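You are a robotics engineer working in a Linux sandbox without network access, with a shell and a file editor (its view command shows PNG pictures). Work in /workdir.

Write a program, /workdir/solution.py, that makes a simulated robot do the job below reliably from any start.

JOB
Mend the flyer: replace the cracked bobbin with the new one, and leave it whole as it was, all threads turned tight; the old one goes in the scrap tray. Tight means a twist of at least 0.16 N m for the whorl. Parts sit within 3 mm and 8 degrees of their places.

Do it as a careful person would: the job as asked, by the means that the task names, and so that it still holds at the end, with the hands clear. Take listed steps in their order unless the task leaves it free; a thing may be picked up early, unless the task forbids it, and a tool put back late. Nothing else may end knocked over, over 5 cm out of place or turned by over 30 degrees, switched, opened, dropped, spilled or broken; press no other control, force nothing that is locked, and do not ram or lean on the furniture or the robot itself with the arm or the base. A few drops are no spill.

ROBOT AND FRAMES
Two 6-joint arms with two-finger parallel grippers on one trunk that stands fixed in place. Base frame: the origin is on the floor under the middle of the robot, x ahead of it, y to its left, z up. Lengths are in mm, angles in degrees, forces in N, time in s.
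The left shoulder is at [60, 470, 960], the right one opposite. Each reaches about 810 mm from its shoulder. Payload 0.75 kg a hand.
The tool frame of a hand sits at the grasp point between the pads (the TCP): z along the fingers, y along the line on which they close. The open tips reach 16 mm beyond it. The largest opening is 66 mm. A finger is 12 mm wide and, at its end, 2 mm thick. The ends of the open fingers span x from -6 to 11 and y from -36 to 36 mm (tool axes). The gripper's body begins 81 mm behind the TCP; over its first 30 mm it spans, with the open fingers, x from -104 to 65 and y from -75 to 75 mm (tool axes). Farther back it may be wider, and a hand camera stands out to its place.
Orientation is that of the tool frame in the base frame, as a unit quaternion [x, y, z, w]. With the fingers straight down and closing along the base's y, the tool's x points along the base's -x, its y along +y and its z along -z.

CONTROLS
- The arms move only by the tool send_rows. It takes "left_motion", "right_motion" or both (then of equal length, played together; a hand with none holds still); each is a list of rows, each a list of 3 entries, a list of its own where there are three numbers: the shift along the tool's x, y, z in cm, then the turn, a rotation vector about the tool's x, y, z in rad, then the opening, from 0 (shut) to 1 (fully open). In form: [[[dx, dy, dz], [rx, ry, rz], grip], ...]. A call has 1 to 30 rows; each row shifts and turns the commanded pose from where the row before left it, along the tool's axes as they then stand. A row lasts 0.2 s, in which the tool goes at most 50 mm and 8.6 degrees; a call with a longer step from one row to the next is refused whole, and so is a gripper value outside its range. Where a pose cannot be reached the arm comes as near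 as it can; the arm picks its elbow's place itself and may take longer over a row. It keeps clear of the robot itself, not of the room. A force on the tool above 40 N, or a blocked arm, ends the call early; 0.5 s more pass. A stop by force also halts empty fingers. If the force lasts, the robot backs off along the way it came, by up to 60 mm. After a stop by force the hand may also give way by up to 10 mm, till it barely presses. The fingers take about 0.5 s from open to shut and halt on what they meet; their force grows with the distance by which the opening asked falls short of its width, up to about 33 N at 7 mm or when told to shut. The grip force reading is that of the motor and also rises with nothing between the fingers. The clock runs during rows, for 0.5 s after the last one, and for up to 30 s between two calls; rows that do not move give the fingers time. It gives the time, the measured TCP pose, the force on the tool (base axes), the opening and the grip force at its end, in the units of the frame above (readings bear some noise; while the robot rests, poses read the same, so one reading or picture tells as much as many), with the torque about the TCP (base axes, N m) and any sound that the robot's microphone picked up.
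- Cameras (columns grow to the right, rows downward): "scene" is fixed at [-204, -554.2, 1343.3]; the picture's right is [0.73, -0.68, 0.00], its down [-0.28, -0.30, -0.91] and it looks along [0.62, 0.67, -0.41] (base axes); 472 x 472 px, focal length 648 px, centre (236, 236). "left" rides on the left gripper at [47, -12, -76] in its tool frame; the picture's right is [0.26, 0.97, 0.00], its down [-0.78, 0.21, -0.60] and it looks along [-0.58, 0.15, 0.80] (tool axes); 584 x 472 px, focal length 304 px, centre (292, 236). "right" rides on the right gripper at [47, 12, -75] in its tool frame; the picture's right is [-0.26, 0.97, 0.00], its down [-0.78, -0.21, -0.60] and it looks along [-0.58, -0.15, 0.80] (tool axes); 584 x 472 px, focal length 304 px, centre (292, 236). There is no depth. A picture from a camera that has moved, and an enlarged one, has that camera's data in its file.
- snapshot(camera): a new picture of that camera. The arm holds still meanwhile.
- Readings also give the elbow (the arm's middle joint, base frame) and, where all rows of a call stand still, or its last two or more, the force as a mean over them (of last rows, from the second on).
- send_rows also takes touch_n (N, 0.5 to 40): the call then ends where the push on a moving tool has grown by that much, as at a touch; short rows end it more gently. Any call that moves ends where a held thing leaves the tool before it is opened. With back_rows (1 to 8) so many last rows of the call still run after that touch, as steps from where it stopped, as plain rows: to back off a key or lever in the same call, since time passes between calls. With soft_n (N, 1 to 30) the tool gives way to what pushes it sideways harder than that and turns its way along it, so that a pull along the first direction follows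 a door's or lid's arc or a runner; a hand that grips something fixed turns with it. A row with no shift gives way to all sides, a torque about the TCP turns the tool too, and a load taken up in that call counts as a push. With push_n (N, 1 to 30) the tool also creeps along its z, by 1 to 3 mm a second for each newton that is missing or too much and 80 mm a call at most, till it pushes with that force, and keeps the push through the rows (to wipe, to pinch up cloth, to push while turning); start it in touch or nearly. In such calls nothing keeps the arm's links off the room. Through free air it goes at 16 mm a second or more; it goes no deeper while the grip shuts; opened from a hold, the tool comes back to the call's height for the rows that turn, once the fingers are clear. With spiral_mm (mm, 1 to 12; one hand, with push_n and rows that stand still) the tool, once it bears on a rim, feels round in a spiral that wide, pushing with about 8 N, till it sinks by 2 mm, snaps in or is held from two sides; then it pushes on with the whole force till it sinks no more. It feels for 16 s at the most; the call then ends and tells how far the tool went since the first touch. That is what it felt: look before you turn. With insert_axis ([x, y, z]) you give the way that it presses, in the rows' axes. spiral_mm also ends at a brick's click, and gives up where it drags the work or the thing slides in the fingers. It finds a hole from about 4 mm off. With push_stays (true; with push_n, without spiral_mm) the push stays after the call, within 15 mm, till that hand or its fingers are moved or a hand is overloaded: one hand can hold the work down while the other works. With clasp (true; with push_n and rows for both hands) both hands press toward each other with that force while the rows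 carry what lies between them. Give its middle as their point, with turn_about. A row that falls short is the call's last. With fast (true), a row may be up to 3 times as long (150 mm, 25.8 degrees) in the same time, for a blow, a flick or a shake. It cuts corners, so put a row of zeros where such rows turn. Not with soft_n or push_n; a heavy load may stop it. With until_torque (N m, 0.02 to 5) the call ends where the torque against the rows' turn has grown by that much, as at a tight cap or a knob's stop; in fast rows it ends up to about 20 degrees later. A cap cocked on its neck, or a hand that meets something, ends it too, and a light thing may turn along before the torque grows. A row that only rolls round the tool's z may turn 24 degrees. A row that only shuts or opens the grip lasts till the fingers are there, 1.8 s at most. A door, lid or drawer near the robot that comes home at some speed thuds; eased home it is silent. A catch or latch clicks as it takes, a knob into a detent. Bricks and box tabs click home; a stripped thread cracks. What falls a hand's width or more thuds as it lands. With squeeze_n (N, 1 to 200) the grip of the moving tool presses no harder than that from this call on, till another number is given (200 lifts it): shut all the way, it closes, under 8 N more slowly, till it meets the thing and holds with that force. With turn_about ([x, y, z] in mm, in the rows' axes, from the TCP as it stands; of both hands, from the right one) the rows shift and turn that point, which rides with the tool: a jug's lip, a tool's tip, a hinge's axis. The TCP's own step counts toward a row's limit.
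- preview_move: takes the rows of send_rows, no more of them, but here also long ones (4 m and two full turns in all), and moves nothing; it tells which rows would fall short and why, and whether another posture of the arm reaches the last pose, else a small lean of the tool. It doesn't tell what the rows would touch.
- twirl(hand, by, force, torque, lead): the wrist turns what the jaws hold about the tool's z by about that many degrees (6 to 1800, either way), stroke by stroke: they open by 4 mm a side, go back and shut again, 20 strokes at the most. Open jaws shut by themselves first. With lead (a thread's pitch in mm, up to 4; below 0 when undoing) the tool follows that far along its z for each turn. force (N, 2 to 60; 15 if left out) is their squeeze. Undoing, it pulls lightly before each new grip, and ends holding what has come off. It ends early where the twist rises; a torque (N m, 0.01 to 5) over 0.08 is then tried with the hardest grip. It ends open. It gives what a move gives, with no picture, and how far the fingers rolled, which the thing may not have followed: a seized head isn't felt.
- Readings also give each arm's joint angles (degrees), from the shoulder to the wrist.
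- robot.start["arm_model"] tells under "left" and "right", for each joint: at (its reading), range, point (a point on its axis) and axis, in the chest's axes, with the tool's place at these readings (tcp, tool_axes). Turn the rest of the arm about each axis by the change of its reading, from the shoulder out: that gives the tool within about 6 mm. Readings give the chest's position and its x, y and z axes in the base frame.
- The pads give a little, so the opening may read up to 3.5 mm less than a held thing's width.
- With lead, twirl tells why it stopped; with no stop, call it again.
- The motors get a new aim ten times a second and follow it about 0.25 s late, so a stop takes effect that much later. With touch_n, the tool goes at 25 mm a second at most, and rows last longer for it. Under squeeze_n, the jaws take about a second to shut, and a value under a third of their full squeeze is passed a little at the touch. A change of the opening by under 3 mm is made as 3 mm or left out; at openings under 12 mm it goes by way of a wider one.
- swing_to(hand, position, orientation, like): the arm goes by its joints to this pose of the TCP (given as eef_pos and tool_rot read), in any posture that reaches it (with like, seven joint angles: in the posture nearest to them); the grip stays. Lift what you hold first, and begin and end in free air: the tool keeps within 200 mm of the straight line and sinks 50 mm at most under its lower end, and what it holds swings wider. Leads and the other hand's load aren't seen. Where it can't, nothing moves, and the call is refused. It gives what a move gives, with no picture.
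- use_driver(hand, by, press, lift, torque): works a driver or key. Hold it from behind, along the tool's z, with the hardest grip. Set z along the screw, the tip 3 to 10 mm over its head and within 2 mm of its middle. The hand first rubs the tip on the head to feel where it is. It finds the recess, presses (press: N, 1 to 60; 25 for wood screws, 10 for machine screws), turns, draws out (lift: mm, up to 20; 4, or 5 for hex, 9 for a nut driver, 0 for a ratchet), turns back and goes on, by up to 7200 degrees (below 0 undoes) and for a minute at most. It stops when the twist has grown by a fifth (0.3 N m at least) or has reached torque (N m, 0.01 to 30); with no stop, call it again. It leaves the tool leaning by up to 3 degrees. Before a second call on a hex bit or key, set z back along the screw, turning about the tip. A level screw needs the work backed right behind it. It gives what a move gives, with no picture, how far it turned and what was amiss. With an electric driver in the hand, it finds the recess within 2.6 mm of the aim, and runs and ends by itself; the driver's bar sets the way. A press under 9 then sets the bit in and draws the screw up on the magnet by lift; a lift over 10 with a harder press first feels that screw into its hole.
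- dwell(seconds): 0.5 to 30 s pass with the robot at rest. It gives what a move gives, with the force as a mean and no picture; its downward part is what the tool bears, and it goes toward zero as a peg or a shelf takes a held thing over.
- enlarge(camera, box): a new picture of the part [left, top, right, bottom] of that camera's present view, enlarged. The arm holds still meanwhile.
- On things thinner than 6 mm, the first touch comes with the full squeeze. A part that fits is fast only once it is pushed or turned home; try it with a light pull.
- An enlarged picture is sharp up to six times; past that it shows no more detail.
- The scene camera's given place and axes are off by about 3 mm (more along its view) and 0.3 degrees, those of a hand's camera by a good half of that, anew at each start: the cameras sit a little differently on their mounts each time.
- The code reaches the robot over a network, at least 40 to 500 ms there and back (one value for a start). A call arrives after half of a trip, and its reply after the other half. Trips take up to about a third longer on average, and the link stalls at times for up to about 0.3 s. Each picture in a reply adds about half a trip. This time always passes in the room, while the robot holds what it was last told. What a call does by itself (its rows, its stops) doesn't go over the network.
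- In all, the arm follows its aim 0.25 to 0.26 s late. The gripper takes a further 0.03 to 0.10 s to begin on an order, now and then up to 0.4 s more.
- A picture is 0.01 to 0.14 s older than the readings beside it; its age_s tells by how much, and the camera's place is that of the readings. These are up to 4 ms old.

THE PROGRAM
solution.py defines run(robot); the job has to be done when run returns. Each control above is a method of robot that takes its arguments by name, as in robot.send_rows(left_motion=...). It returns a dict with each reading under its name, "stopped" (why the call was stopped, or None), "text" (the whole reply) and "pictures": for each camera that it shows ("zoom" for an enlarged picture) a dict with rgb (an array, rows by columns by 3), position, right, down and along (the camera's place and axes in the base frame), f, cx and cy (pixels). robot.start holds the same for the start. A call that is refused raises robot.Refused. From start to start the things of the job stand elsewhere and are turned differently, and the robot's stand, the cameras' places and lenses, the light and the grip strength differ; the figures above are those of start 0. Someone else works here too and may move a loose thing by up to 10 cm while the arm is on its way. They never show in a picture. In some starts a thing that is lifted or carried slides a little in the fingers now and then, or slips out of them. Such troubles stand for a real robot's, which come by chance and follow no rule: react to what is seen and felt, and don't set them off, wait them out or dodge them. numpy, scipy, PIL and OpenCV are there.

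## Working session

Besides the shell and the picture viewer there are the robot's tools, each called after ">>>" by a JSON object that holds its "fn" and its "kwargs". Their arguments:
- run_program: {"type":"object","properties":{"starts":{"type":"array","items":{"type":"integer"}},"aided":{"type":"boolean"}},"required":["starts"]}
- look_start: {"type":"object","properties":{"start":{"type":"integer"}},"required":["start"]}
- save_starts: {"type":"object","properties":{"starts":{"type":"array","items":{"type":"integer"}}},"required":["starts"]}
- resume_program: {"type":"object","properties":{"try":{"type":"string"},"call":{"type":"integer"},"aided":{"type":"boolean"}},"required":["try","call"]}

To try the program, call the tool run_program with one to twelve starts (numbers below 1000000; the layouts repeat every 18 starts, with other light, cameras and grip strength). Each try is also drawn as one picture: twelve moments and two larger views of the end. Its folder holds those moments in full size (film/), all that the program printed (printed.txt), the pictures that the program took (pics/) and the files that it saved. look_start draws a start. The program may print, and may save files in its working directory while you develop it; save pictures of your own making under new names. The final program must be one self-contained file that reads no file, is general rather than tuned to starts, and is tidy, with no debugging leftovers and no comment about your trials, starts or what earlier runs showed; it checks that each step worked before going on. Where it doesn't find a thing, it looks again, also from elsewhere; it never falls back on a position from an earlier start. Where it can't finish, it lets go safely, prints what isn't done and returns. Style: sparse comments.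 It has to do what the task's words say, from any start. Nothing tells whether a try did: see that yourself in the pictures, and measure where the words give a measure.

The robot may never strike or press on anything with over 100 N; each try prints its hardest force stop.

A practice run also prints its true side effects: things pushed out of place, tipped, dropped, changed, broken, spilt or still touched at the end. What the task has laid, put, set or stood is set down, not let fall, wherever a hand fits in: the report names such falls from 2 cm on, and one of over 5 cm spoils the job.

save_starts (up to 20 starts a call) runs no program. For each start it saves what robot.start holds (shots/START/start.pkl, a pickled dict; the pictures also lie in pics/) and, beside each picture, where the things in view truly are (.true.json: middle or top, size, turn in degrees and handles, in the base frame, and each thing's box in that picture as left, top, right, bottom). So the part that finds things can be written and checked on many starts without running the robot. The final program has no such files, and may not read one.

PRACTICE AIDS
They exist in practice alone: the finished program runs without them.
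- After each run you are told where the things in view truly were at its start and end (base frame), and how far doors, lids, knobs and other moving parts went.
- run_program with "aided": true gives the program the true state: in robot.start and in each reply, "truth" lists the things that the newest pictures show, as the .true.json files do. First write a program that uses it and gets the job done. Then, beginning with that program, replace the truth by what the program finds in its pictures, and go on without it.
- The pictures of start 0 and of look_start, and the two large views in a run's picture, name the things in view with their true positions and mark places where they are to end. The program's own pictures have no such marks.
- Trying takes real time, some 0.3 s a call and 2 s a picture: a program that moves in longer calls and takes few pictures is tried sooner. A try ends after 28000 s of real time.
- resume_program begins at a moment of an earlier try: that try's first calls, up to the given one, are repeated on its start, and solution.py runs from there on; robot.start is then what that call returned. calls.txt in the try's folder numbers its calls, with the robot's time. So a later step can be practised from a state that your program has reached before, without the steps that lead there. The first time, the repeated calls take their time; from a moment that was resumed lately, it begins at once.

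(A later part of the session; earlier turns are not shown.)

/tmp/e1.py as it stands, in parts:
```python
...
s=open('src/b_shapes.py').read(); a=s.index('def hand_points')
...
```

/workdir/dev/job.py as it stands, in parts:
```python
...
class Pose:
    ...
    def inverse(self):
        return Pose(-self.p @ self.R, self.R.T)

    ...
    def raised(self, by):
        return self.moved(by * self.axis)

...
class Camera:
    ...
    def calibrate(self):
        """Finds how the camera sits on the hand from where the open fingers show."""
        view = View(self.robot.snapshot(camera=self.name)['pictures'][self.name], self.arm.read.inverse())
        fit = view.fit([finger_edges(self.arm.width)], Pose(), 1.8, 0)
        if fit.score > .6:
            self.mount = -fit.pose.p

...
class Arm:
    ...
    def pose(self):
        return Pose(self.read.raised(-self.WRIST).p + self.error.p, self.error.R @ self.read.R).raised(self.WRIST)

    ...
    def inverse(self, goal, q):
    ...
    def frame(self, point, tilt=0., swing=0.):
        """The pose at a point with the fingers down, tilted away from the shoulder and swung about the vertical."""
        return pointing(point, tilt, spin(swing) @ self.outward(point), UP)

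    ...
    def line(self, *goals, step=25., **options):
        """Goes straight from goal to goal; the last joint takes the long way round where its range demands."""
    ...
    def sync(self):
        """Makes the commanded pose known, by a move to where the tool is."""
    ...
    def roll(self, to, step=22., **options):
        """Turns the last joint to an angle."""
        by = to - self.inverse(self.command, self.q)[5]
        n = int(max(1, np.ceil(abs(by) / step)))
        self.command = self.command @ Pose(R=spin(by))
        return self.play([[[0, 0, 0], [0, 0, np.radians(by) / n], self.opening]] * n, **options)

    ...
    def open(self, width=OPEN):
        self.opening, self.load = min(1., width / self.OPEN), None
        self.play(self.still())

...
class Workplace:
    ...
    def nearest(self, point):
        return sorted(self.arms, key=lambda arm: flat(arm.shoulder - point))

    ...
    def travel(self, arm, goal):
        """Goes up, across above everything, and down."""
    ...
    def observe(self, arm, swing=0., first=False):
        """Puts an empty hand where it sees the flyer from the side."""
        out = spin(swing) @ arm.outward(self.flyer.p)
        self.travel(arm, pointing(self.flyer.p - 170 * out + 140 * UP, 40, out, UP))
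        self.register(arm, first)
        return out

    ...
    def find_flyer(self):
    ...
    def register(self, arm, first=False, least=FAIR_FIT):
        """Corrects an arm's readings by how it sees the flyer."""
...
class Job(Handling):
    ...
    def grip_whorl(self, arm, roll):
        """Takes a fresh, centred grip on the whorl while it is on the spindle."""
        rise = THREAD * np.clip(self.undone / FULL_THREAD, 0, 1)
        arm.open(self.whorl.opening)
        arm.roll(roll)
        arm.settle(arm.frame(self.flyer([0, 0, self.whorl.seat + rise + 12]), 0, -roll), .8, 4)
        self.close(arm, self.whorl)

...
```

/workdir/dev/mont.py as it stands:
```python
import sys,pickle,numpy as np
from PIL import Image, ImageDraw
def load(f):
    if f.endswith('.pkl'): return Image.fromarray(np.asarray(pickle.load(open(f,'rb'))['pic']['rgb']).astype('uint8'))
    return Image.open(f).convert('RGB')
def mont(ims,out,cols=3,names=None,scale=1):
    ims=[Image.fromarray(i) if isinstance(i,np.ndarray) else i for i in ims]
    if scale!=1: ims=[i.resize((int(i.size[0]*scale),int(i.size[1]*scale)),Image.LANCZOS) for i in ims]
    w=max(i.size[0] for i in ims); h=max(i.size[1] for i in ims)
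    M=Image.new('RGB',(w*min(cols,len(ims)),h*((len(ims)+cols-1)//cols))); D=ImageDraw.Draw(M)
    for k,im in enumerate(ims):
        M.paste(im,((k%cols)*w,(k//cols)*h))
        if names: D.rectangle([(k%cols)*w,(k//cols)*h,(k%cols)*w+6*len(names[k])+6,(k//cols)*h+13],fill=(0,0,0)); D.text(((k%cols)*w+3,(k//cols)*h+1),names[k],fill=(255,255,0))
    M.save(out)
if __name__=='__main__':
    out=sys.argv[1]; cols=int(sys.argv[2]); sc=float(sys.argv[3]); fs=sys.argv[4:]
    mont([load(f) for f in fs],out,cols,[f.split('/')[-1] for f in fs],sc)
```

>>> {"fn": "run_program", "kwargs": {"starts": [200,201,202,203,204,205,206,207,208,209,210,211]}}

```text
start 200: the program ran to its end; ended at 420 s after 263 calls; force stops 0; side effects: none; picture: runs/054_start200/film.png
truly, at the start (base frame, mm): new bobbin middle [560.0, 189.0, 830.0], turned -139.0 degrees; leather collar middle [430.0, 160.0, 945.0], turned -90.0 degrees; whorl middle [430.0, 160.0, 963.0], turned -90.0 degrees; cracked bobbin middle [430.0, 160.0, 888.0], turned -90.0 degrees; scrap tray inside top [415.0, -5.0, 784.0], turned -90.0 degrees; scrap tray middle [415.0, -5.0, 795.0], turned -90.0 degrees; cake of yarn middle [480.0, -185.0, 807.0], turned -90.0 degrees; cake of yarn middle [440.0, -305.0, 807.0], turned -90.0 degrees; yarn winder crank middle [650.0, -65.0, 882.0], turned to 0.0 degrees (shut 0.0, open 360.0)
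truly, at the end (base frame, mm): new bobbin middle [430.0, 160.0, 888.0], turned -150.0 degrees; leather collar middle [430.0, 160.0, 945.0], turned -58.0 degrees; whorl middle [430.0, 160.0, 963.0], turned 142.0 degrees; cracked bobbin middle [413.0, -10.0, 834.0], turned -79.0 degrees; scrap tray inside top [415.0, -5.0, 784.0], turned -90.0 degrees
truly, parts that move: yarn winder crank turns from 0 (shut) to 360 (open) degrees: 0 at the start, 0 to 0 on the way, 0 at the end; fifth handwork table drawer slides from 0 (shut) to 340 (open) mm: 0 at the start, 0 to 0 on the way, 0 at the end; fourth handwork table drawer slides from 0 (shut) to 340 (open) mm: 0 at the start, 0 to 0 on the way, 0 at the end; last handwork table drawer slides from 0 (shut) to 340 (open) mm: 0 at the start, 0 to 0 on the way, 0 at the end

start 201: the program ran to its end; ended at 465 s after 291 calls; force stops 0; side effects: none; picture: runs/054_start201/film.png
truly, at the start (base frame, mm): new bobbin middle [514.0, 252.0, 830.0], turned 18.0 degrees; leather collar middle [430.0, 60.0, 945.0], turned -90.0 degrees; whorl middle [430.0, 60.0, 963.0], turned -90.0 degrees; cracked bobbin middle [430.0, 60.0, 888.0], turned -90.0 degrees; scrap tray inside top [415.0, -105.0, 784.0], turned -90.0 degrees; scrap tray middle [415.0, -105.0, 795.0], turned -90.0 degrees; cake of yarn middle [480.0, -285.0, 807.0], turned -90.0 degrees
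truly, at the end (base frame, mm): new bobbin middle [430.0, 60.0, 888.0], turned -5.0 degrees; leather collar middle [431.0, 60.0, 945.0], turned 27.0 degrees; whorl middle [430.0, 60.0, 963.0], turned -114.0 degrees; cracked bobbin middle [410.0, -107.0, 834.0], turned -73.0 degrees; scrap tray inside top [415.0, -105.0, 784.0], turned -90.0 degrees
truly, parts that move: yarn winder crank turns from 0 (shut) to 360 (open) degrees: 0 at the start, 0 to 0 on the way, 0 at the end; fifth handwork table drawer slides from 0 (shut) to 340 (open) mm: 0 at the start, 0 to 0 on the way, 0 at the end; fourth handwork table drawer slides from 0 (shut) to 340 (open) mm: 0 at the start, 0 to 0 on the way, 0 at the end; third handwork table drawer slides from 0 (shut) to 340 (open) mm: 0 at the start, 0 to 0 on the way, 0 at the end; last handwork table drawer slides from 0 (shut) to 340 (open) mm: 0 at the start, 0 to 0 on the way, 0 at the end

start 202: the program ran to its end; ended at 433 s after 287 calls; force stops 0; side effects: none; picture: runs/054_start202/film.png
truly, at the start (base frame, mm): new bobbin middle [558.0, 207.0, 830.0], turned 14.0 degrees; leather collar middle [430.0, 160.0, 945.0], turned -90.0 degrees; whorl middle [430.0, 160.0, 963.0], turned -90.0 degrees; cracked bobbin middle [430.0, 160.0, 888.0], turned -90.0 degrees; scrap tray inside top [415.0, -5.0, 784.0], turned -90.0 degrees; scrap tray middle [415.0, -5.0, 795.0], turned -90.0 degrees; cake of yarn middle [480.0, -185.0, 807.0], turned -90.0 degrees; yarn winder crank middle [650.0, -65.0, 882.0], turned to 0.0 degrees (shut 0.0, open 360.0); cake of yarn middle [440.0, -305.0, 807.0], turned -90.0 degrees
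truly, at the end (base frame, mm): new bobbin middle [430.0, 160.0, 888.0], turned 34.0 degrees; leather collar middle [431.0, 160.0, 945.0], turned -147.0 degrees; whorl middle [430.0, 160.0, 963.0], turned 78.0 degrees; cracked bobbin middle [422.0, -9.0, 834.0], turned -79.0 degrees; scrap tray inside top [415.0, -5.0, 784.0], turned -90.0 degrees
truly, parts that move: yarn winder crank turns from 0 (shut) to 360 (open) degrees: 0 at the start, 0 to 0 on the way, 0 at the end; fifth handwork table drawer slides from 0 (shut) to 340 (open) mm: 0 at the start, 0 to 0 on the way, 0 at the end; fourth handwork table drawer slides from 0 (shut) to 340 (open) mm: 0 at the start, 0 to 0 on the way, 0 at the end; last handwork table drawer slides from 0 (shut) to 340 (open) mm: 0 at the start, 0 to 0 on the way, 0 at the end

start 203: the program ran to its end; ended at 499 s after 278 calls; force stops 0; side effects: none; picture: runs/054_start203/film.png
truly, at the start (base frame, mm): new bobbin middle [471.0, 244.0, 830.0], turned 177.0 degrees; leather collar middle [430.0, 110.0, 945.0], turned -90.0 degrees; whorl middle [430.0, 110.0, 963.0], turned -90.0 degrees; cracked bobbin middle [430.0, 110.0, 888.0], turned -90.0 degrees; scrap tray inside top [415.0, -55.0, 784.0], turned -90.0 degrees; cake of yarn middle [440.0, -355.0, 807.0], turned -90.0 degrees; scrap tray middle [415.0, -55.0, 795.0], turned -90.0 degrees
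truly, at the end (base frame, mm): new bobbin middle [429.0, 110.0, 888.0], turned 176.0 degrees; leather collar middle [430.0, 109.0, 945.0], turned -93.0 degrees; whorl middle [430.0, 110.0, 963.0], turned 97.0 degrees; cracked bobbin middle [414.0, -60.0, 834.0], turned -76.0 degrees; scrap tray inside top [415.0, -55.0, 784.0], turned -90.0 degrees
truly, parts that move: yarn winder crank turns from 0 (shut) to 360 (open) degrees: 0 at the start, 0 to 0 on the way, 0 at the end; fourth handwork table drawer slides from 0 (shut) to 340 (open) mm: 0 at the start, 0 to 0 on the way, 0 at the end; last handwork table drawer slides from 0 (shut) to 340 (open) mm: 0 at the start, 0 to 0 on the way, 0 at the end

start 204: the program ran to its end; ended at 497 s after 286 calls; force stops 0; side effects: none; picture: runs/054_start204/film.png
truly, at the start (base frame, mm): new bobbin middle [578.0, 196.0, 830.0], turned 30.0 degrees; leather collar middle [430.0, 60.0, 945.0], turned -90.0 degrees; whorl middle [430.0, 60.0, 963.0], turned -90.0 degrees; cracked bobbin middle [430.0, 60.0, 888.0], turned -90.0 degrees; scrap tray inside top [415.0, -105.0, 784.0], turned -90.0 degrees; scrap tray middle [415.0, -105.0, 795.0], turned -90.0 degrees; cake of yarn middle [480.0, -285.0, 807.0], turned -90.0 degrees
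truly, at the end (base frame, mm): new bobbin middle [429.0, 60.0, 888.0], turned -6.0 degrees; leather collar middle [430.0, 61.0, 945.0], turned 105.0 degrees; whorl middle [430.0, 60.0, 963.0], turned 171.0 degrees; cracked bobbin middle [412.0, -107.0, 834.0], turned -75.0 degrees; scrap tray inside top [415.0, -105.0, 784.0], turned -90.0 degrees
truly, parts that move: yarn winder crank turns from 0 (shut) to 360 (open) degrees: 0 at the start, 0 to 0 on the way, 0 at the end; fifth handwork table drawer slides from 0 (shut) to 340 (open) mm: 0 at the start, 0 to 0 on the way, 0 at the end; fourth handwork table drawer slides from 0 (shut) to 340 (open) mm: 0 at the start, 0 to 0 on the way, 0 at the end; last handwork table drawer slides from 0 (shut) to 340 (open) mm: 0 at the start, 0 to 0 on the way, 0 at the end

start 205: the program ran to its end; ended at 493 s after 312 calls; force stops 0; side effects: none; picture: runs/054_start205/film.png
truly, at the start (base frame, mm): new bobbin middle [398.0, 182.0, 830.0], turned -9.0 degrees; leather collar middle [430.0, 60.0, 945.0], turned -90.0 degrees; whorl middle [430.0, 60.0, 963.0], turned -90.0 degrees; cracked bobbin middle [430.0, 60.0, 888.0], turned -90.0 degrees; scrap tray inside top [415.0, -105.0, 784.0], turned -90.0 degrees; scrap tray middle [415.0, -105.0, 795.0], turned -90.0 degrees; cake of yarn middle [480.0, -285.0, 807.0], turned -90.0 degrees; woven place mat middle [510.0, 374.0, 781.0], its own corners [[661.0, 318.0, 781.0], [660.0, 320.0, 783.0], [362.0, 322.0, 783.0], [361.0, 321.0, 781.0]], 52% lying open
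truly, at the end (base frame, mm): new bobbin middle [430.0, 60.0, 888.0], turned -15.0 degrees; leather collar middle [430.0, 60.0, 945.0], turned -80.0 degrees; whorl middle [430.0, 60.0, 963.0], turned -97.0 degrees; cracked bobbin middle [413.0, -108.0, 834.0], turned -67.0 degrees; scrap tray inside top [415.0, -105.0, 784.0], turned -90.0 degrees; cake of yarn middle [440.0, -405.0, 807.0], turned -90.0 degrees
truly, parts that move: yarn winder crank turns from 0 (shut) to 360 (open) degrees: 0 at the start, 0 to 0 on the way, 0 at the end; fifth handwork table drawer slides from 0 (shut) to 340 (open) mm: 0 at the start, 0 to 0 on the way, 0 at the end; fourth handwork table drawer slides from 0 (shut) to 340 (open) mm: 0 at the start, 0 to 0 on the way, 0 at the end; last handwork table drawer slides from 0 (shut) to 340 (open) mm: 0 at the start, 0 to 0 on the way, 0 at the end
Trying again: the left arm stopped in row 7 (left hand): the held thing left the tool; the commanded pose is now the measured one.

start 206: the program ran to its end; ended at 472 s after 305 calls; force stops 0; side effects: none; picture: runs/054_start206/film.png
truly, at the start (base frame, mm): new bobbin middle [509.0, 249.0, 830.0], turned -46.0 degrees; leather collar middle [430.0, 160.0, 945.0], turned -90.0 degrees; whorl middle [430.0, 160.0, 963.0], turned -90.0 degrees; cracked bobbin middle [430.0, 160.0, 888.0], turned -90.0 degrees; scrap tray inside top [415.0, -5.0, 784.0], turned -90.0 degrees; cake of yarn middle [440.0, -305.0, 807.0], turned -90.0 degrees; scrap tray middle [415.0, -5.0, 795.0], turned -90.0 degrees; woven place mat middle [510.0, 474.0, 781.0], its own corners [[661.0, 418.0, 781.0], [660.0, 420.0, 783.0], [363.0, 422.0, 783.0], [361.0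, 421.0, 781.0]], 52% lying open
truly, at the end (base frame, mm): new bobbin middle [430.0, 159.0, 888.0], turned -78.0 degrees; leather collar middle [429.0, 160.0, 945.0], turned -38.0 degrees; whorl middle [430.0, 160.0, 963.0], turned 137.0 degrees; cracked bobbin middle [419.0, -6.0, 834.0], turned -77.0 degrees; scrap tray inside top [415.0, -5.0, 784.0], turned -90.0 degrees
truly, parts that move: yarn winder crank turns from 0 (shut) to 360 (open) degrees: 0 at the start, 0 to 0 on the way, 0 at the end; fifth handwork table drawer slides from 0 (shut) to 340 (open) mm: 0 at the start, 0 to 0 on the way, 0 at the end; fourth handwork table drawer slides from 0 (shut) to 340 (open) mm: 0 at the start, 0 to 0 on the way, 0 at the end; third handwork table drawer slides from 0 (shut) to 340 (open) mm: 0 at the start, 0 to 0 on the way, 0 at the end; last handwork table drawer slides from 0 (shut) to 340 (open) mm: 0 at the start, 0 to 0 on the way, 0 at the end
Trying again: the new bobbin is not where it was.

start 207: the program ran to its end; ended at 450 s after 291 calls; force stops 0; side effects: none; picture: runs/054_start207/film.png
truly, at the start (base frame, mm): new bobbin middle [406.0, 194.0, 830.0], turned 91.0 degrees; leather collar middle [430.0, 60.0, 945.0], turned -90.0 degrees; whorl middle [430.0, 60.0, 963.0], turned -90.0 degrees; cracked bobbin middle [430.0, 60.0, 888.0], turned -90.0 degrees; scrap tray inside top [415.0, -105.0, 784.0], turned -90.0 degrees; scrap tray middle [415.0, -105.0, 795.0], turned -90.0 degrees; cake of yarn middle [480.0, -285.0, 807.0], turned -90.0 degrees
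truly, at the end (base frame, mm): new bobbin middle [431.0, 60.0, 888.0], turned 84.0 degrees; leather collar middle [430.0, 60.0, 945.0], turned -79.0 degrees; whorl middle [430.0, 60.0, 963.0], turned -132.0 degrees; cracked bobbin middle [411.0, -107.0, 834.0], turned -77.0 degrees; scrap tray inside top [415.0, -105.0, 784.0], turned -90.0 degrees
truly, parts that move: yarn winder crank turns from 0 (shut) to 360 (open) degrees: 0 at the start, 0 to 0 on the way, 0 at the end; fifth handwork table drawer slides from 0 (shut) to 340 (open) mm: 0 at the start, 0 to 0 on the way, 0 at the end; fourth handwork table drawer slides from 0 (shut) to 340 (open) mm: 0 at the start, 0 to 0 on the way, 0 at the end; third handwork table drawer slides from 0 (shut) to 340 (open) mm: 0 at the start, 0 to 0 on the way, 0 at the end

start 208: the program ran to its end; ended at 417 s after 274 calls; force stops 0; side effects: none; picture: runs/054_start208/film.png
truly, at the start (base frame, mm): new bobbin middle [539.0, 173.0, 830.0], turned 106.0 degrees; leather collar middle [430.0, 160.0, 945.0], turned -90.0 degrees; whorl middle [430.0, 160.0, 963.0], turned -90.0 degrees; cracked bobbin middle [430.0, 160.0, 888.0], turned -90.0 degrees; scrap tray inside top [415.0, -5.0, 784.0], turned -90.0 degrees; scrap tray middle [415.0, -5.0, 795.0], turned -90.0 degrees; cake of yarn middle [480.0, -185.0, 807.0], turned -90.0 degrees; cake of yarn middle [440.0, -305.0, 807.0], turned -90.0 degrees; yarn winder crank middle [650.0, -65.0, 882.0], turned to 0.0 degrees (shut 0.0, open 360.0)
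truly, at the end (base frame, mm): new bobbin middle [430.0, 160.0, 888.0], turned 143.0 degrees; leather collar middle [430.0, 160.0, 945.0], turned -90.0 degrees; whorl middle [430.0, 160.0, 963.0], turned 56.0 degrees; cracked bobbin middle [417.0, -8.0, 834.0], turned -77.0 degrees; scrap tray inside top [415.0, -5.0, 784.0], turned -90.0 degrees
truly, parts that move: yarn winder crank turns from 0 (shut) to 360 (open) degrees: 0 at the start, 0 to 0 on the way, 0 at the end; fifth handwork table drawer slides from 0 (shut) to 340 (open) mm: 0 at the start, 0 to 0 on the way, 0 at the end; fourth handwork table drawer slides from 0 (shut) to 340 (open) mm: 0 at the start, 0 to 0 on the way, 0 at the end; last handwork table drawer slides from 0 (shut) to 340 (open) mm: 0 at the start, 0 to 0 on the way, 0 at the end

start 209: the program ran to its end; ended at 458 s after 288 calls; force stops 0; side effects: none; picture: runs/054_start209/film.png
truly, at the start (base frame, mm): new bobbin middle [554.0, -11.0, 830.0], turned 122.0 degrees; leather collar middle [430.0, -90.0, 945.0], turned -90.0 degrees; whorl middle [430.0, -90.0, 963.0], turned -90.0 degrees; cracked bobbin middle [430.0, -90.0, 888.0], turned -90.0 degrees; scrap tray inside top [415.0, -255.0, 784.0], turned -90.0 degrees; scrap tray middle [415.0, -255.0, 795.0], turned -90.0 degrees
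truly, at the end (base frame, mm): new bobbin middle [430.0, -90.0, 888.0], turned 116.0 degrees; leather collar middle [430.0, -89.0, 945.0], turned 71.0 degrees; whorl middle [430.0, -90.0, 963.0], turned 78.0 degrees; cracked bobbin middle [416.0, -258.0, 834.0], turned -106.0 degrees; scrap tray inside top [415.0, -255.0, 784.0], turned -90.0 degrees
truly, parts that move: fourth handwork table drawer slides from 0 (shut) to 340 (open) mm: 0 at the start, 0 to 0 on the way, 0 at the end; yarn winder crank turns from 0 (shut) to 360 (open) degrees: 0 at the start, 0 to 0 on the way, 0 at the end; fifth handwork table drawer slides from 0 (shut) to 340 (open) mm: 0 at the start, 0 to 0 on the way, 0 at the end

start 210: the program ran to its end; ended at 520 s after 269 calls; force stops 0; side effects: none; picture: runs/054_start210/film.png
truly, at the start (base frame, mm): new bobbin middle [488.0, 152.0, 830.0], turned -175.0 degrees; leather collar middle [430.0, 60.0, 945.0], turned -90.0 degrees; whorl middle [430.0, 60.0, 963.0], turned -90.0 degrees; cracked bobbin middle [430.0, 60.0, 888.0], turned -90.0 degrees; scrap tray inside top [415.0, -105.0, 784.0], turned -90.0 degrees; scrap tray middle [415.0, -105.0, 795.0], turned -90.0 degrees; cake of yarn middle [480.0, -285.0, 807.0], turned -90.0 degrees
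truly, at the end (base frame, mm): new bobbin middle [430.0, 60.0, 888.0], turned -141.0 degrees; leather collar middle [430.0, 60.0, 945.0], turned 94.0 degrees; whorl middle [430.0, 60.0, 963.0], turned -145.0 degrees; cracked bobbin middle [417.0, -110.0, 834.0], turned -74.0 degrees; scrap tray inside top [415.0, -105.0, 784.0], turned -90.0 degrees
truly, parts that move: yarn winder crank turns from 0 (shut) to 360 (open) degrees: 0 at the start, 0 to 0 on the way, 0 at the end; fifth handwork table drawer slides from 0 (shut) to 340 (open) mm: 0 at the start, 0 to 0 on the way, 0 at the end; fourth handwork table drawer slides from 0 (shut) to 340 (open) mm: 0 at the start, 0 to 0 on the way, 0 at the end; last handwork table drawer slides from 0 (shut) to 340 (open) mm: 0 at the start, 0 to 0 on the way, 0 at the end

start 211: the program ran to its end; ended at 448 s after 279 calls; force stops 0; side effects: none; picture: runs/054_start211/film.png
truly, at the start (base frame, mm): new bobbin middle [395.0, -6.0, 830.0], turned 129.0 degrees; leather collar middle [430.0, -90.0, 945.0], turned -90.0 degrees; whorl middle [430.0, -90.0, 963.0], turned -90.0 degrees; cracked bobbin middle [430.0, -90.0, 888.0], turned -90.0 degrees; scrap tray inside top [415.0, -255.0, 784.0], turned -90.0 degrees; scrap tray middle [415.0, -255.0, 795.0], turned -90.0 degrees; woven place mat middle [510.0, 224.0, 781.0], its own corners [[661.0, 168.0, 781.0], [660.0, 170.0, 783.0], [363.0, 172.0, 783.0], [361.0, 171.0, 781.0]], 52% lying open
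truly, at the end (base frame, mm): new bobbin middle [430.0, -90.0, 888.0], turned 112.0 degrees; leather collar middle [430.0, -90.0, 945.0], turned -108.0 degrees; whorl middle [430.0, -90.0, 963.0], turned 71.0 degrees; cracked bobbin middle [419.0, -258.0, 834.0], turned -107.0 degrees; scrap tray inside top [415.0, -255.0, 784.0], turned -90.0 degrees
truly, parts that move: fourth handwork table drawer slides from 0 (shut) to 340 (open) mm: 0 at the start, 0 to 0 on the way, 0 at the end; yarn winder crank turns from 0 (shut) to 360 (open) degrees: 0 at the start, 0 to 0 on the way, 0 at the end; fifth handwork table drawer slides from 0 (shut) to 340 (open) mm: 0 at the start, 0 to 0 on the way, 0 at the end
```

```bash
cd /workdir; md5sum solution.py dev/job.py; cp solution.py dev/final_054.py; for d in runs/054_start*; do echo "$(basename $d): $(cat $d/printed.txt | tr '\n' '|' | cut -c1-150)"; done; python3 - <<'E'
import glob,cv2,numpy as np
ims=[]
for d in sorted(glob.glob('/workdir/runs/054_start*')):
    z=sorted(glob.glob(d+'/pics/*_zoom.png'))[-1]
    a=cv2.resize(cv2.imread(z),(371,300)); b=cv2.resize(cv2.imread(sorted(glob.glob(d+'/film/*'))[-1]),(300,300))
    im=np.hstack([b,a]); cv2.putText(im,d[-3:],(4,20),0,.7,(0,255,255),2); ims.append(im)
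cv2.imwrite('/workdir/pics/ends_054.png',np.vstack([np.hstack(ims[i:i+3]) for i in range(0,12,3)]))
E
grep -n -i "left the tool\|stop" runs/054_start205/calls.txt | head; head -3 runs/054_start205/calls.txt; ls runs/054_start205/film
```

```text
fffe277ddef990e3c923bcf66a76a9dd  solution.py
fffe277ddef990e3c923bcf66a76a9dd  dev/job.py
054_start200: 
054_start201: 
054_start202: 
054_start203: 
054_start204: 
054_start205: Trying again: the left arm stopped in row 7 (left hand): the held thing left the tool; the commanded pose is now the measured one.|
054_start206: Trying again: the new bobbin is not where it was.|
054_start207: 
054_start208: 
054_start209: 
054_start210: 
054_start211: 
1 0.1 s snapshot
2 1.2 s swing_to
3 3.9 s send_rows
00_0s.png
01_22s.png
02_51s.png
03_77s.png
04_100s.png
05_134s.png
06_168s.png
07_202s.png
08_248s.png
09_313s.png
10_412s.png
11_493s.png
```

View /workdir/pics/ends_054.png

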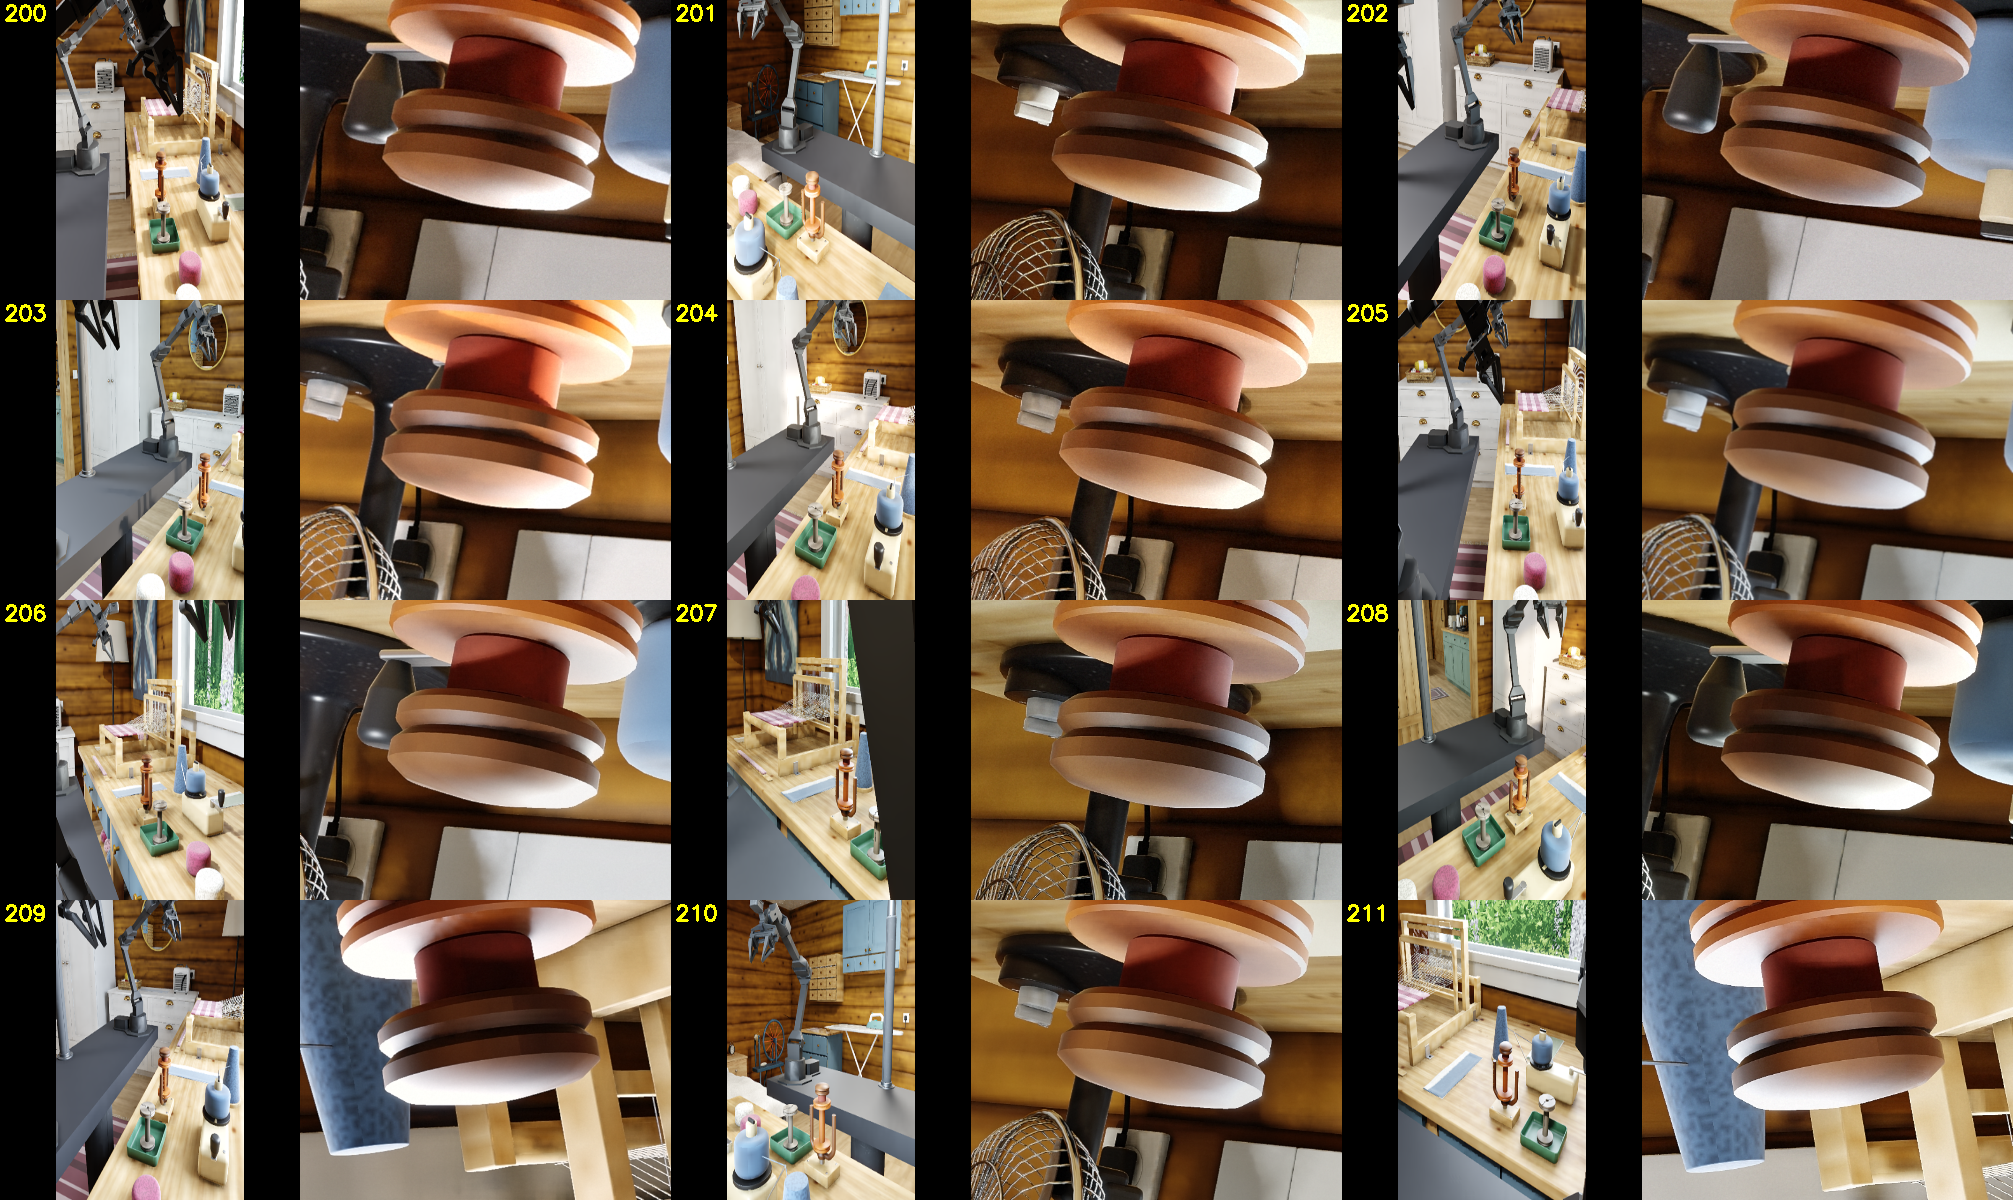

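```bash
cd /workdir; for s in 200 205 209; do tail -1 runs/054_start$s/calls.txt; done; python3 dev/mont.py pics/m.png 4 .75 $(ls runs/054_start205/film/* | sed -n '4,11p'); awk '{print $1,$2,$4}' runs/054_start205/calls.txt | grep swing_to | tr '\n' ';'; echo
cat > solution.py <<'E'
import sys; sys.path.insert(0,'/workdir/dev')
from job import *
def run(robot):
    start=dict(pickle_start(robot))
E
cat > solution.py <<'E'
import sys,json,glob; sys.path.insert(0,'/workdir/dev')
import numpy as np
from job import *
class R:
    def __init__(s,robot):
        s.r=robot; s.start=dict(robot.start); s.start['pictures']={}
        for c in ('scene','left','right'): s.start['pictures'][c]=robot.snapshot(camera=c)['pictures'][c]
    def __getattr__(s,k): return getattr(s.r,k)
def run(robot):
    J=Job(R(robot)); J.stack=[J.new,J.collar,J.whorl]
    for a in J.arms: a.camera.calibrate(); a.sync()
    J.find_flyer(); arm=J.nearest(J.flyer.p)[0]; J.observe(arm,first=True)
    arm.open(J.whorl.opening); J.travel(arm,arm.frame(J.flyer([0,0,170]),0,0)); J.register(arm)
    arm.line(arm.frame(J.flyer([0,0,145]),0,0)); J.register(arm)
    def step():
        arm.roll(arm.inverse(arm.command,arm.q)[5]-1.); return -arm.twist
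    arm.roll(10); fr=np.mean([step() for _ in range(10)][3:])
    J.grip_whorl(arm,0)
    t=[step()-fr for _ in range(45)]
    print('idle friction %.3f'%fr,'loosening twist by degree',np.round(t,2).tolist())
    print('peak (mean of 2) %.2f, last 8 %.2f'%(np.convolve(t,[.5,.5],'valid').max(),np.mean(t[-8:])))
    arm.open(); arm.line(arm.pose.raised(-45))
E
```

```text
263 419.7 s swing_to
312 492.9 s swing_to
288 457.7 s send_rows
2 1.2 swing_to;5 5.0 swing_to;70 126.2 swing_to;97 170.4 swing_to;109 191.3 swing_to;110 192.1 swing_to;113 197.7 swing_to;119 205.3 swing_to;139 235.8 swing_to;175 286.7 swing_to;224 347.3 swing_to;283 462.5 swing_to;310 488.9 swing_to;312 492.9 swing_to;
```

View /workdir/pics/m.png

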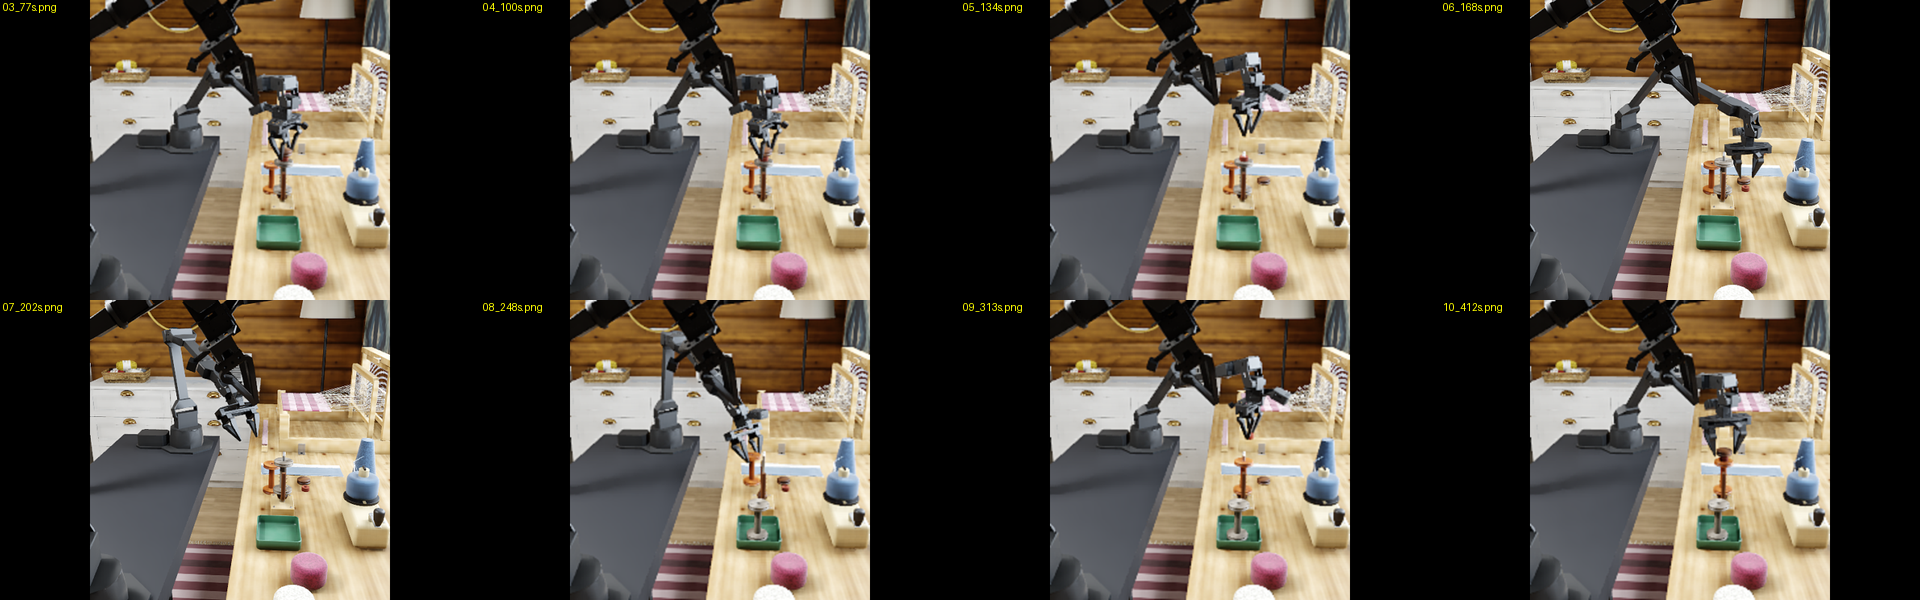

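>>> {"fn": "resume_program", "kwargs": {"try": "054_start205", "call": 312}}

```text
start 205: the program ran to its end; ended at 562 s after 79 calls; force stops 0; side effects: none; picture: runs/055_start205/film.png
truly, at the start (base frame, mm): new bobbin middle [398.0, 182.0, 830.0], turned -9.0 degrees; leather collar middle [430.0, 60.0, 945.0], turned -90.0 degrees; whorl middle [430.0, 60.0, 963.0], turned -90.0 degrees; cracked bobbin middle [430.0, 60.0, 888.0], turned -90.0 degrees; scrap tray inside top [415.0, -105.0, 784.0], turned -90.0 degrees; scrap tray middle [415.0, -105.0, 795.0], turned -90.0 degrees; cake of yarn middle [480.0, -285.0, 807.0], turned -90.0 degrees; woven place mat middle [510.0, 374.0, 781.0], its own corners [[661.0, 318.0, 781.0], [660.0, 320.0, 783.0], [362.0, 322.0, 783.0], [361.0, 321.0, 781.0]], 52% lying open
truly, at the end (base frame, mm): new bobbin middle [430.0, 60.0, 888.0], turned -15.0 degrees; leather collar middle [430.0, 60.0, 945.0], turned -80.0 degrees; whorl middle [430.0, 60.0, 963.0], turned -48.0 degrees; cracked bobbin middle [413.0, -108.0, 834.0], turned -67.0 degrees; scrap tray inside top [415.0, -105.0, 784.0], turned -90.0 degrees; scrap tray middle [415.0, -105.0, 795.0], turned -90.0 degrees; yarn winder crank middle [650.0, -165.0, 882.0], turned to 0.0 degrees (shut 0.0, open 360.0); cone of yarn middle [710.0, 240.0, 871.0], turned -90.0 degrees; woven place mat middle [510.0, 374.0, 781.0], its own corners [[661.0, 318.0, 781.0], [660.0, 320.0, 783.0], [362.0, 322.0, 783.0], [361.0, 321.0, 781.0]], 52% lying open; cake of yarn middle [480.0, -285.0, 807.0], turned -90.0 degrees; cake of yarn middle [440.0, -405.0, 807.0], turned -90.0 degrees
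truly, parts that move: yarn winder crank turns from 0 (shut) to 360 (open) degrees: 0 at the start, 0 to 0 on the way, 0 at the end; fifth handwork table drawer slides from 0 (shut) to 340 (open) mm: 0 at the start, 0 to 0 on the way, 0 at the end; fourth handwork table drawer slides from 0 (shut) to 340 (open) mm: 0 at the start, 0 to 0 on the way, 0 at the end; third handwork table drawer slides from 0 (shut) to 340 (open) mm: 0 at the start, 0 to 0 on the way, 0 at the end; last handwork table drawer slides from 0 (shut) to 340 (open) mm: 0 at the start, 0 to 0 on the way, 0 at the end
idle friction 0.016 loosening twist by degree [0.31, 0.32, 0.3, 0.28, 0.3, 0.25, 0.26, 0.25, 0.25, 0.2, 0.2, 0.18, 0.2, 0.18, 0.19, 0.12, 0.12, 0.11, 0.12, 0.09, 0.11, 0.04, 0.04, 0.05, 0.04, 0.07, 0.06, 0.05, 0.07, 0.05, 0.02, 0.01, 0.05, 0.04, 0.03, 0.05, 0.05, 0.06, 0.05, 0.05, 0.04, 0.02, 0.02, 0.04, 0.04]
peak (mean of 2) 0.31, last 8 0.04
```

>>> {"fn": "resume_program", "kwargs": {"try": "054_start209", "call": 288}}

```text
start 209: the program ran to its end; ended at 527 s after 79 calls; force stops 0; side effects: none; picture: runs/056_start209/film.png
truly, at the start (base frame, mm): new bobbin middle [554.0, -11.0, 830.0], turned 122.0 degrees; leather collar middle [430.0, -90.0, 945.0], turned -90.0 degrees; whorl middle [430.0, -90.0, 963.0], turned -90.0 degrees; cracked bobbin middle [430.0, -90.0, 888.0], turned -90.0 degrees; scrap tray inside top [415.0, -255.0, 784.0], turned -90.0 degrees; scrap tray middle [415.0, -255.0, 795.0], turned -90.0 degrees
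truly, at the end (base frame, mm): new bobbin middle [430.0, -90.0, 888.0], turned 116.0 degrees; leather collar middle [430.0, -89.0, 945.0], turned 71.0 degrees; whorl middle [430.0, -90.0, 963.0], turned 122.0 degrees; cracked bobbin middle [416.0, -258.0, 834.0], turned -106.0 degrees; scrap tray inside top [415.0, -255.0, 784.0], turned -90.0 degrees; scrap tray middle [415.0, -255.0, 795.0], turned -90.0 degrees; yarn winder crank middle [650.0, -315.0, 882.0], turned to 0.0 degrees (shut 0.0, open 360.0); cone of yarn middle [710.0, 90.0, 871.0], turned -90.0 degrees; woven place mat middle [510.0, 224.0, 781.0], its own corners [[661.0, 168.0, 781.0], [660.0, 170.0, 783.0], [363.0, 172.0, 783.0], [361.0, 171.0, 781.0]], 52% lying open; cake of yarn middle [480.0, -435.0, 807.0], turned -90.0 degrees
truly, parts that move: fourth handwork table drawer slides from 0 (shut) to 340 (open) mm: 0 at the start, 0 to 0 on the way, 0 at the end; yarn winder crank turns from 0 (shut) to 360 (open) degrees: 0 at the start, 0 to 0 on the way, 0 at the end; fifth handwork table drawer slides from 0 (shut) to 340 (open) mm: 0 at the start, 0 to 0 on the way, 0 at the end; last handwork table drawer slides from 0 (shut) to 340 (open) mm: 0 at the start, 0 to 0 on the way, 0 at the end
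idle friction 0.016 loosening twist by degree [0.2, 0.25, 0.27, 0.22, 0.24, 0.2, 0.19, 0.2, 0.19, 0.14, 0.17, 0.14, 0.07, 0.1, 0.12, 0.09, 0.09, 0.07, 0.05, 0.03, 0.04, 0.01, 0.02, 0.03, 0.03, 0.06, 0.04, 0.04, 0.02, 0.08, 0.06, 0.03, 0.05, 0.02, 0.0, -0.0, 0.03, 0.04, 0.02, 0.05, 0.04, 0.06, 0.02, 0.03, 0.03]
peak (mean of 2) 0.26, last 8 0.04
```

>>> {"fn": "resume_program", "kwargs": {"try": "054_start200", "call": 263}}

```text
start 200: the program ran to its end; ended at 495 s after 82 calls; force stops 0; side effects: none; picture: runs/057_start200/film.png
truly, at the start (base frame, mm): new bobbin middle [560.0, 189.0, 830.0], turned -139.0 degrees; leather collar middle [430.0, 160.0, 945.0], turned -90.0 degrees; whorl middle [430.0, 160.0, 963.0], turned -90.0 degrees; cracked bobbin middle [430.0, 160.0, 888.0], turned -90.0 degrees; scrap tray inside top [415.0, -5.0, 784.0], turned -90.0 degrees; scrap tray middle [415.0, -5.0, 795.0], turned -90.0 degrees; cake of yarn middle [480.0, -185.0, 807.0], turned -90.0 degrees; cake of yarn middle [440.0, -305.0, 807.0], turned -90.0 degrees; yarn winder crank middle [650.0, -65.0, 882.0], turned to 0.0 degrees (shut 0.0, open 360.0)
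truly, at the end (base frame, mm): new bobbin middle [430.0, 160.0, 888.0], turned -150.0 degrees; leather collar middle [430.0, 160.0, 945.0], turned -58.0 degrees; whorl middle [430.0, 160.0, 963.0], turned -173.0 degrees; cracked bobbin middle [413.0, -10.0, 834.0], turned -79.0 degrees; scrap tray inside top [415.0, -5.0, 784.0], turned -90.0 degrees; scrap tray middle [415.0, -5.0, 795.0], turned -90.0 degrees; yarn winder crank middle [650.0, -65.0, 882.0], turned to 0.0 degrees (shut 0.0, open 360.0); cone of yarn middle [710.0, 340.0, 871.0], turned -90.0 degrees; fourth handwork table drawer middle [501.0, 271.0, 655.0], slid to 0.0 (shut 0.0, open 340.0); woven place mat middle [510.0, 474.0, 781.0], its own corners [[661.0, 418.0, 781.0], [660.0, 420.0, 783.0], [363.0, 422.0, 783.0], [361.0, 421.0, 781.0]], 52% lying open; cake of yarn middle [480.0, -185.0, 807.0], turned -90.0 degrees; fifth handwork table drawer middle [501.0, -35.0, 655.0], slid to 0.0 (shut 0.0, open 340.0)
truly, parts that move: yarn winder crank turns from 0 (shut) to 360 (open) degrees: 0 at the start, 0 to 0 on the way, 0 at the end; fifth handwork table drawer slides from 0 (shut) to 340 (open) mm: 0 at the start, 0 to 0 on the way, 0 at the end; fourth handwork table drawer slides from 0 (shut) to 340 (open) mm: 0 at the start, 0 to 0 on the way, 0 at the end; third handwork table drawer slides from 0 (shut) to 340 (open) mm: 0 at the start, 0 to 0 on the way, 0 at the end; last handwork table drawer slides from 0 (shut) to 340 (open) mm: 0 at the start, 0 to 0 on the way, 0 at the end
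idle friction 0.002 loosening twist by degree [0.2, 0.31, 0.33, 0.28, 0.26, 0.24, 0.26, 0.23, 0.22, 0.23, 0.17, 0.15, 0.15, 0.12, 0.11, 0.15, 0.11, 0.09, 0.08, 0.09, 0.13, 0.06, 0.06, 0.02, 0.01, 0.02, 0.06, 0.04, 0.05, 0.02, 0.05, 0.01, 0.07, 0.05, 0.03, 0.08, 0.0, 0.07, 0.04, 0.08, 0.02, 0.07, 0.04, 0.08, 0.05]
peak (mean of 2) 0.32, last 8 0.06
```

```bash
cd /workdir; cp dev/final_054.py solution.py; md5sum solution.py dev/job.py; wc -l solution.py; grep -n "open(\|pickle\|np.load\|imread\|imwrite\|truth" solution.py | head
```

```text
fffe277ddef990e3c923bcf66a76a9dd  solution.py
fffe277ddef990e3c923bcf66a76a9dd  dev/job.py
1441 solution.py
646:    def open(self, width=OPEN):
1077:        arm.open(part.opening)
1129:        arm.open(part.opening)
1192:                arm.open()
1208:        arm.open(self.whorl.opening)
1227:        arm.open(self.whorl.opening)
1353:        arm.open(self.whorl.opening)
1386:        arm.open()
```

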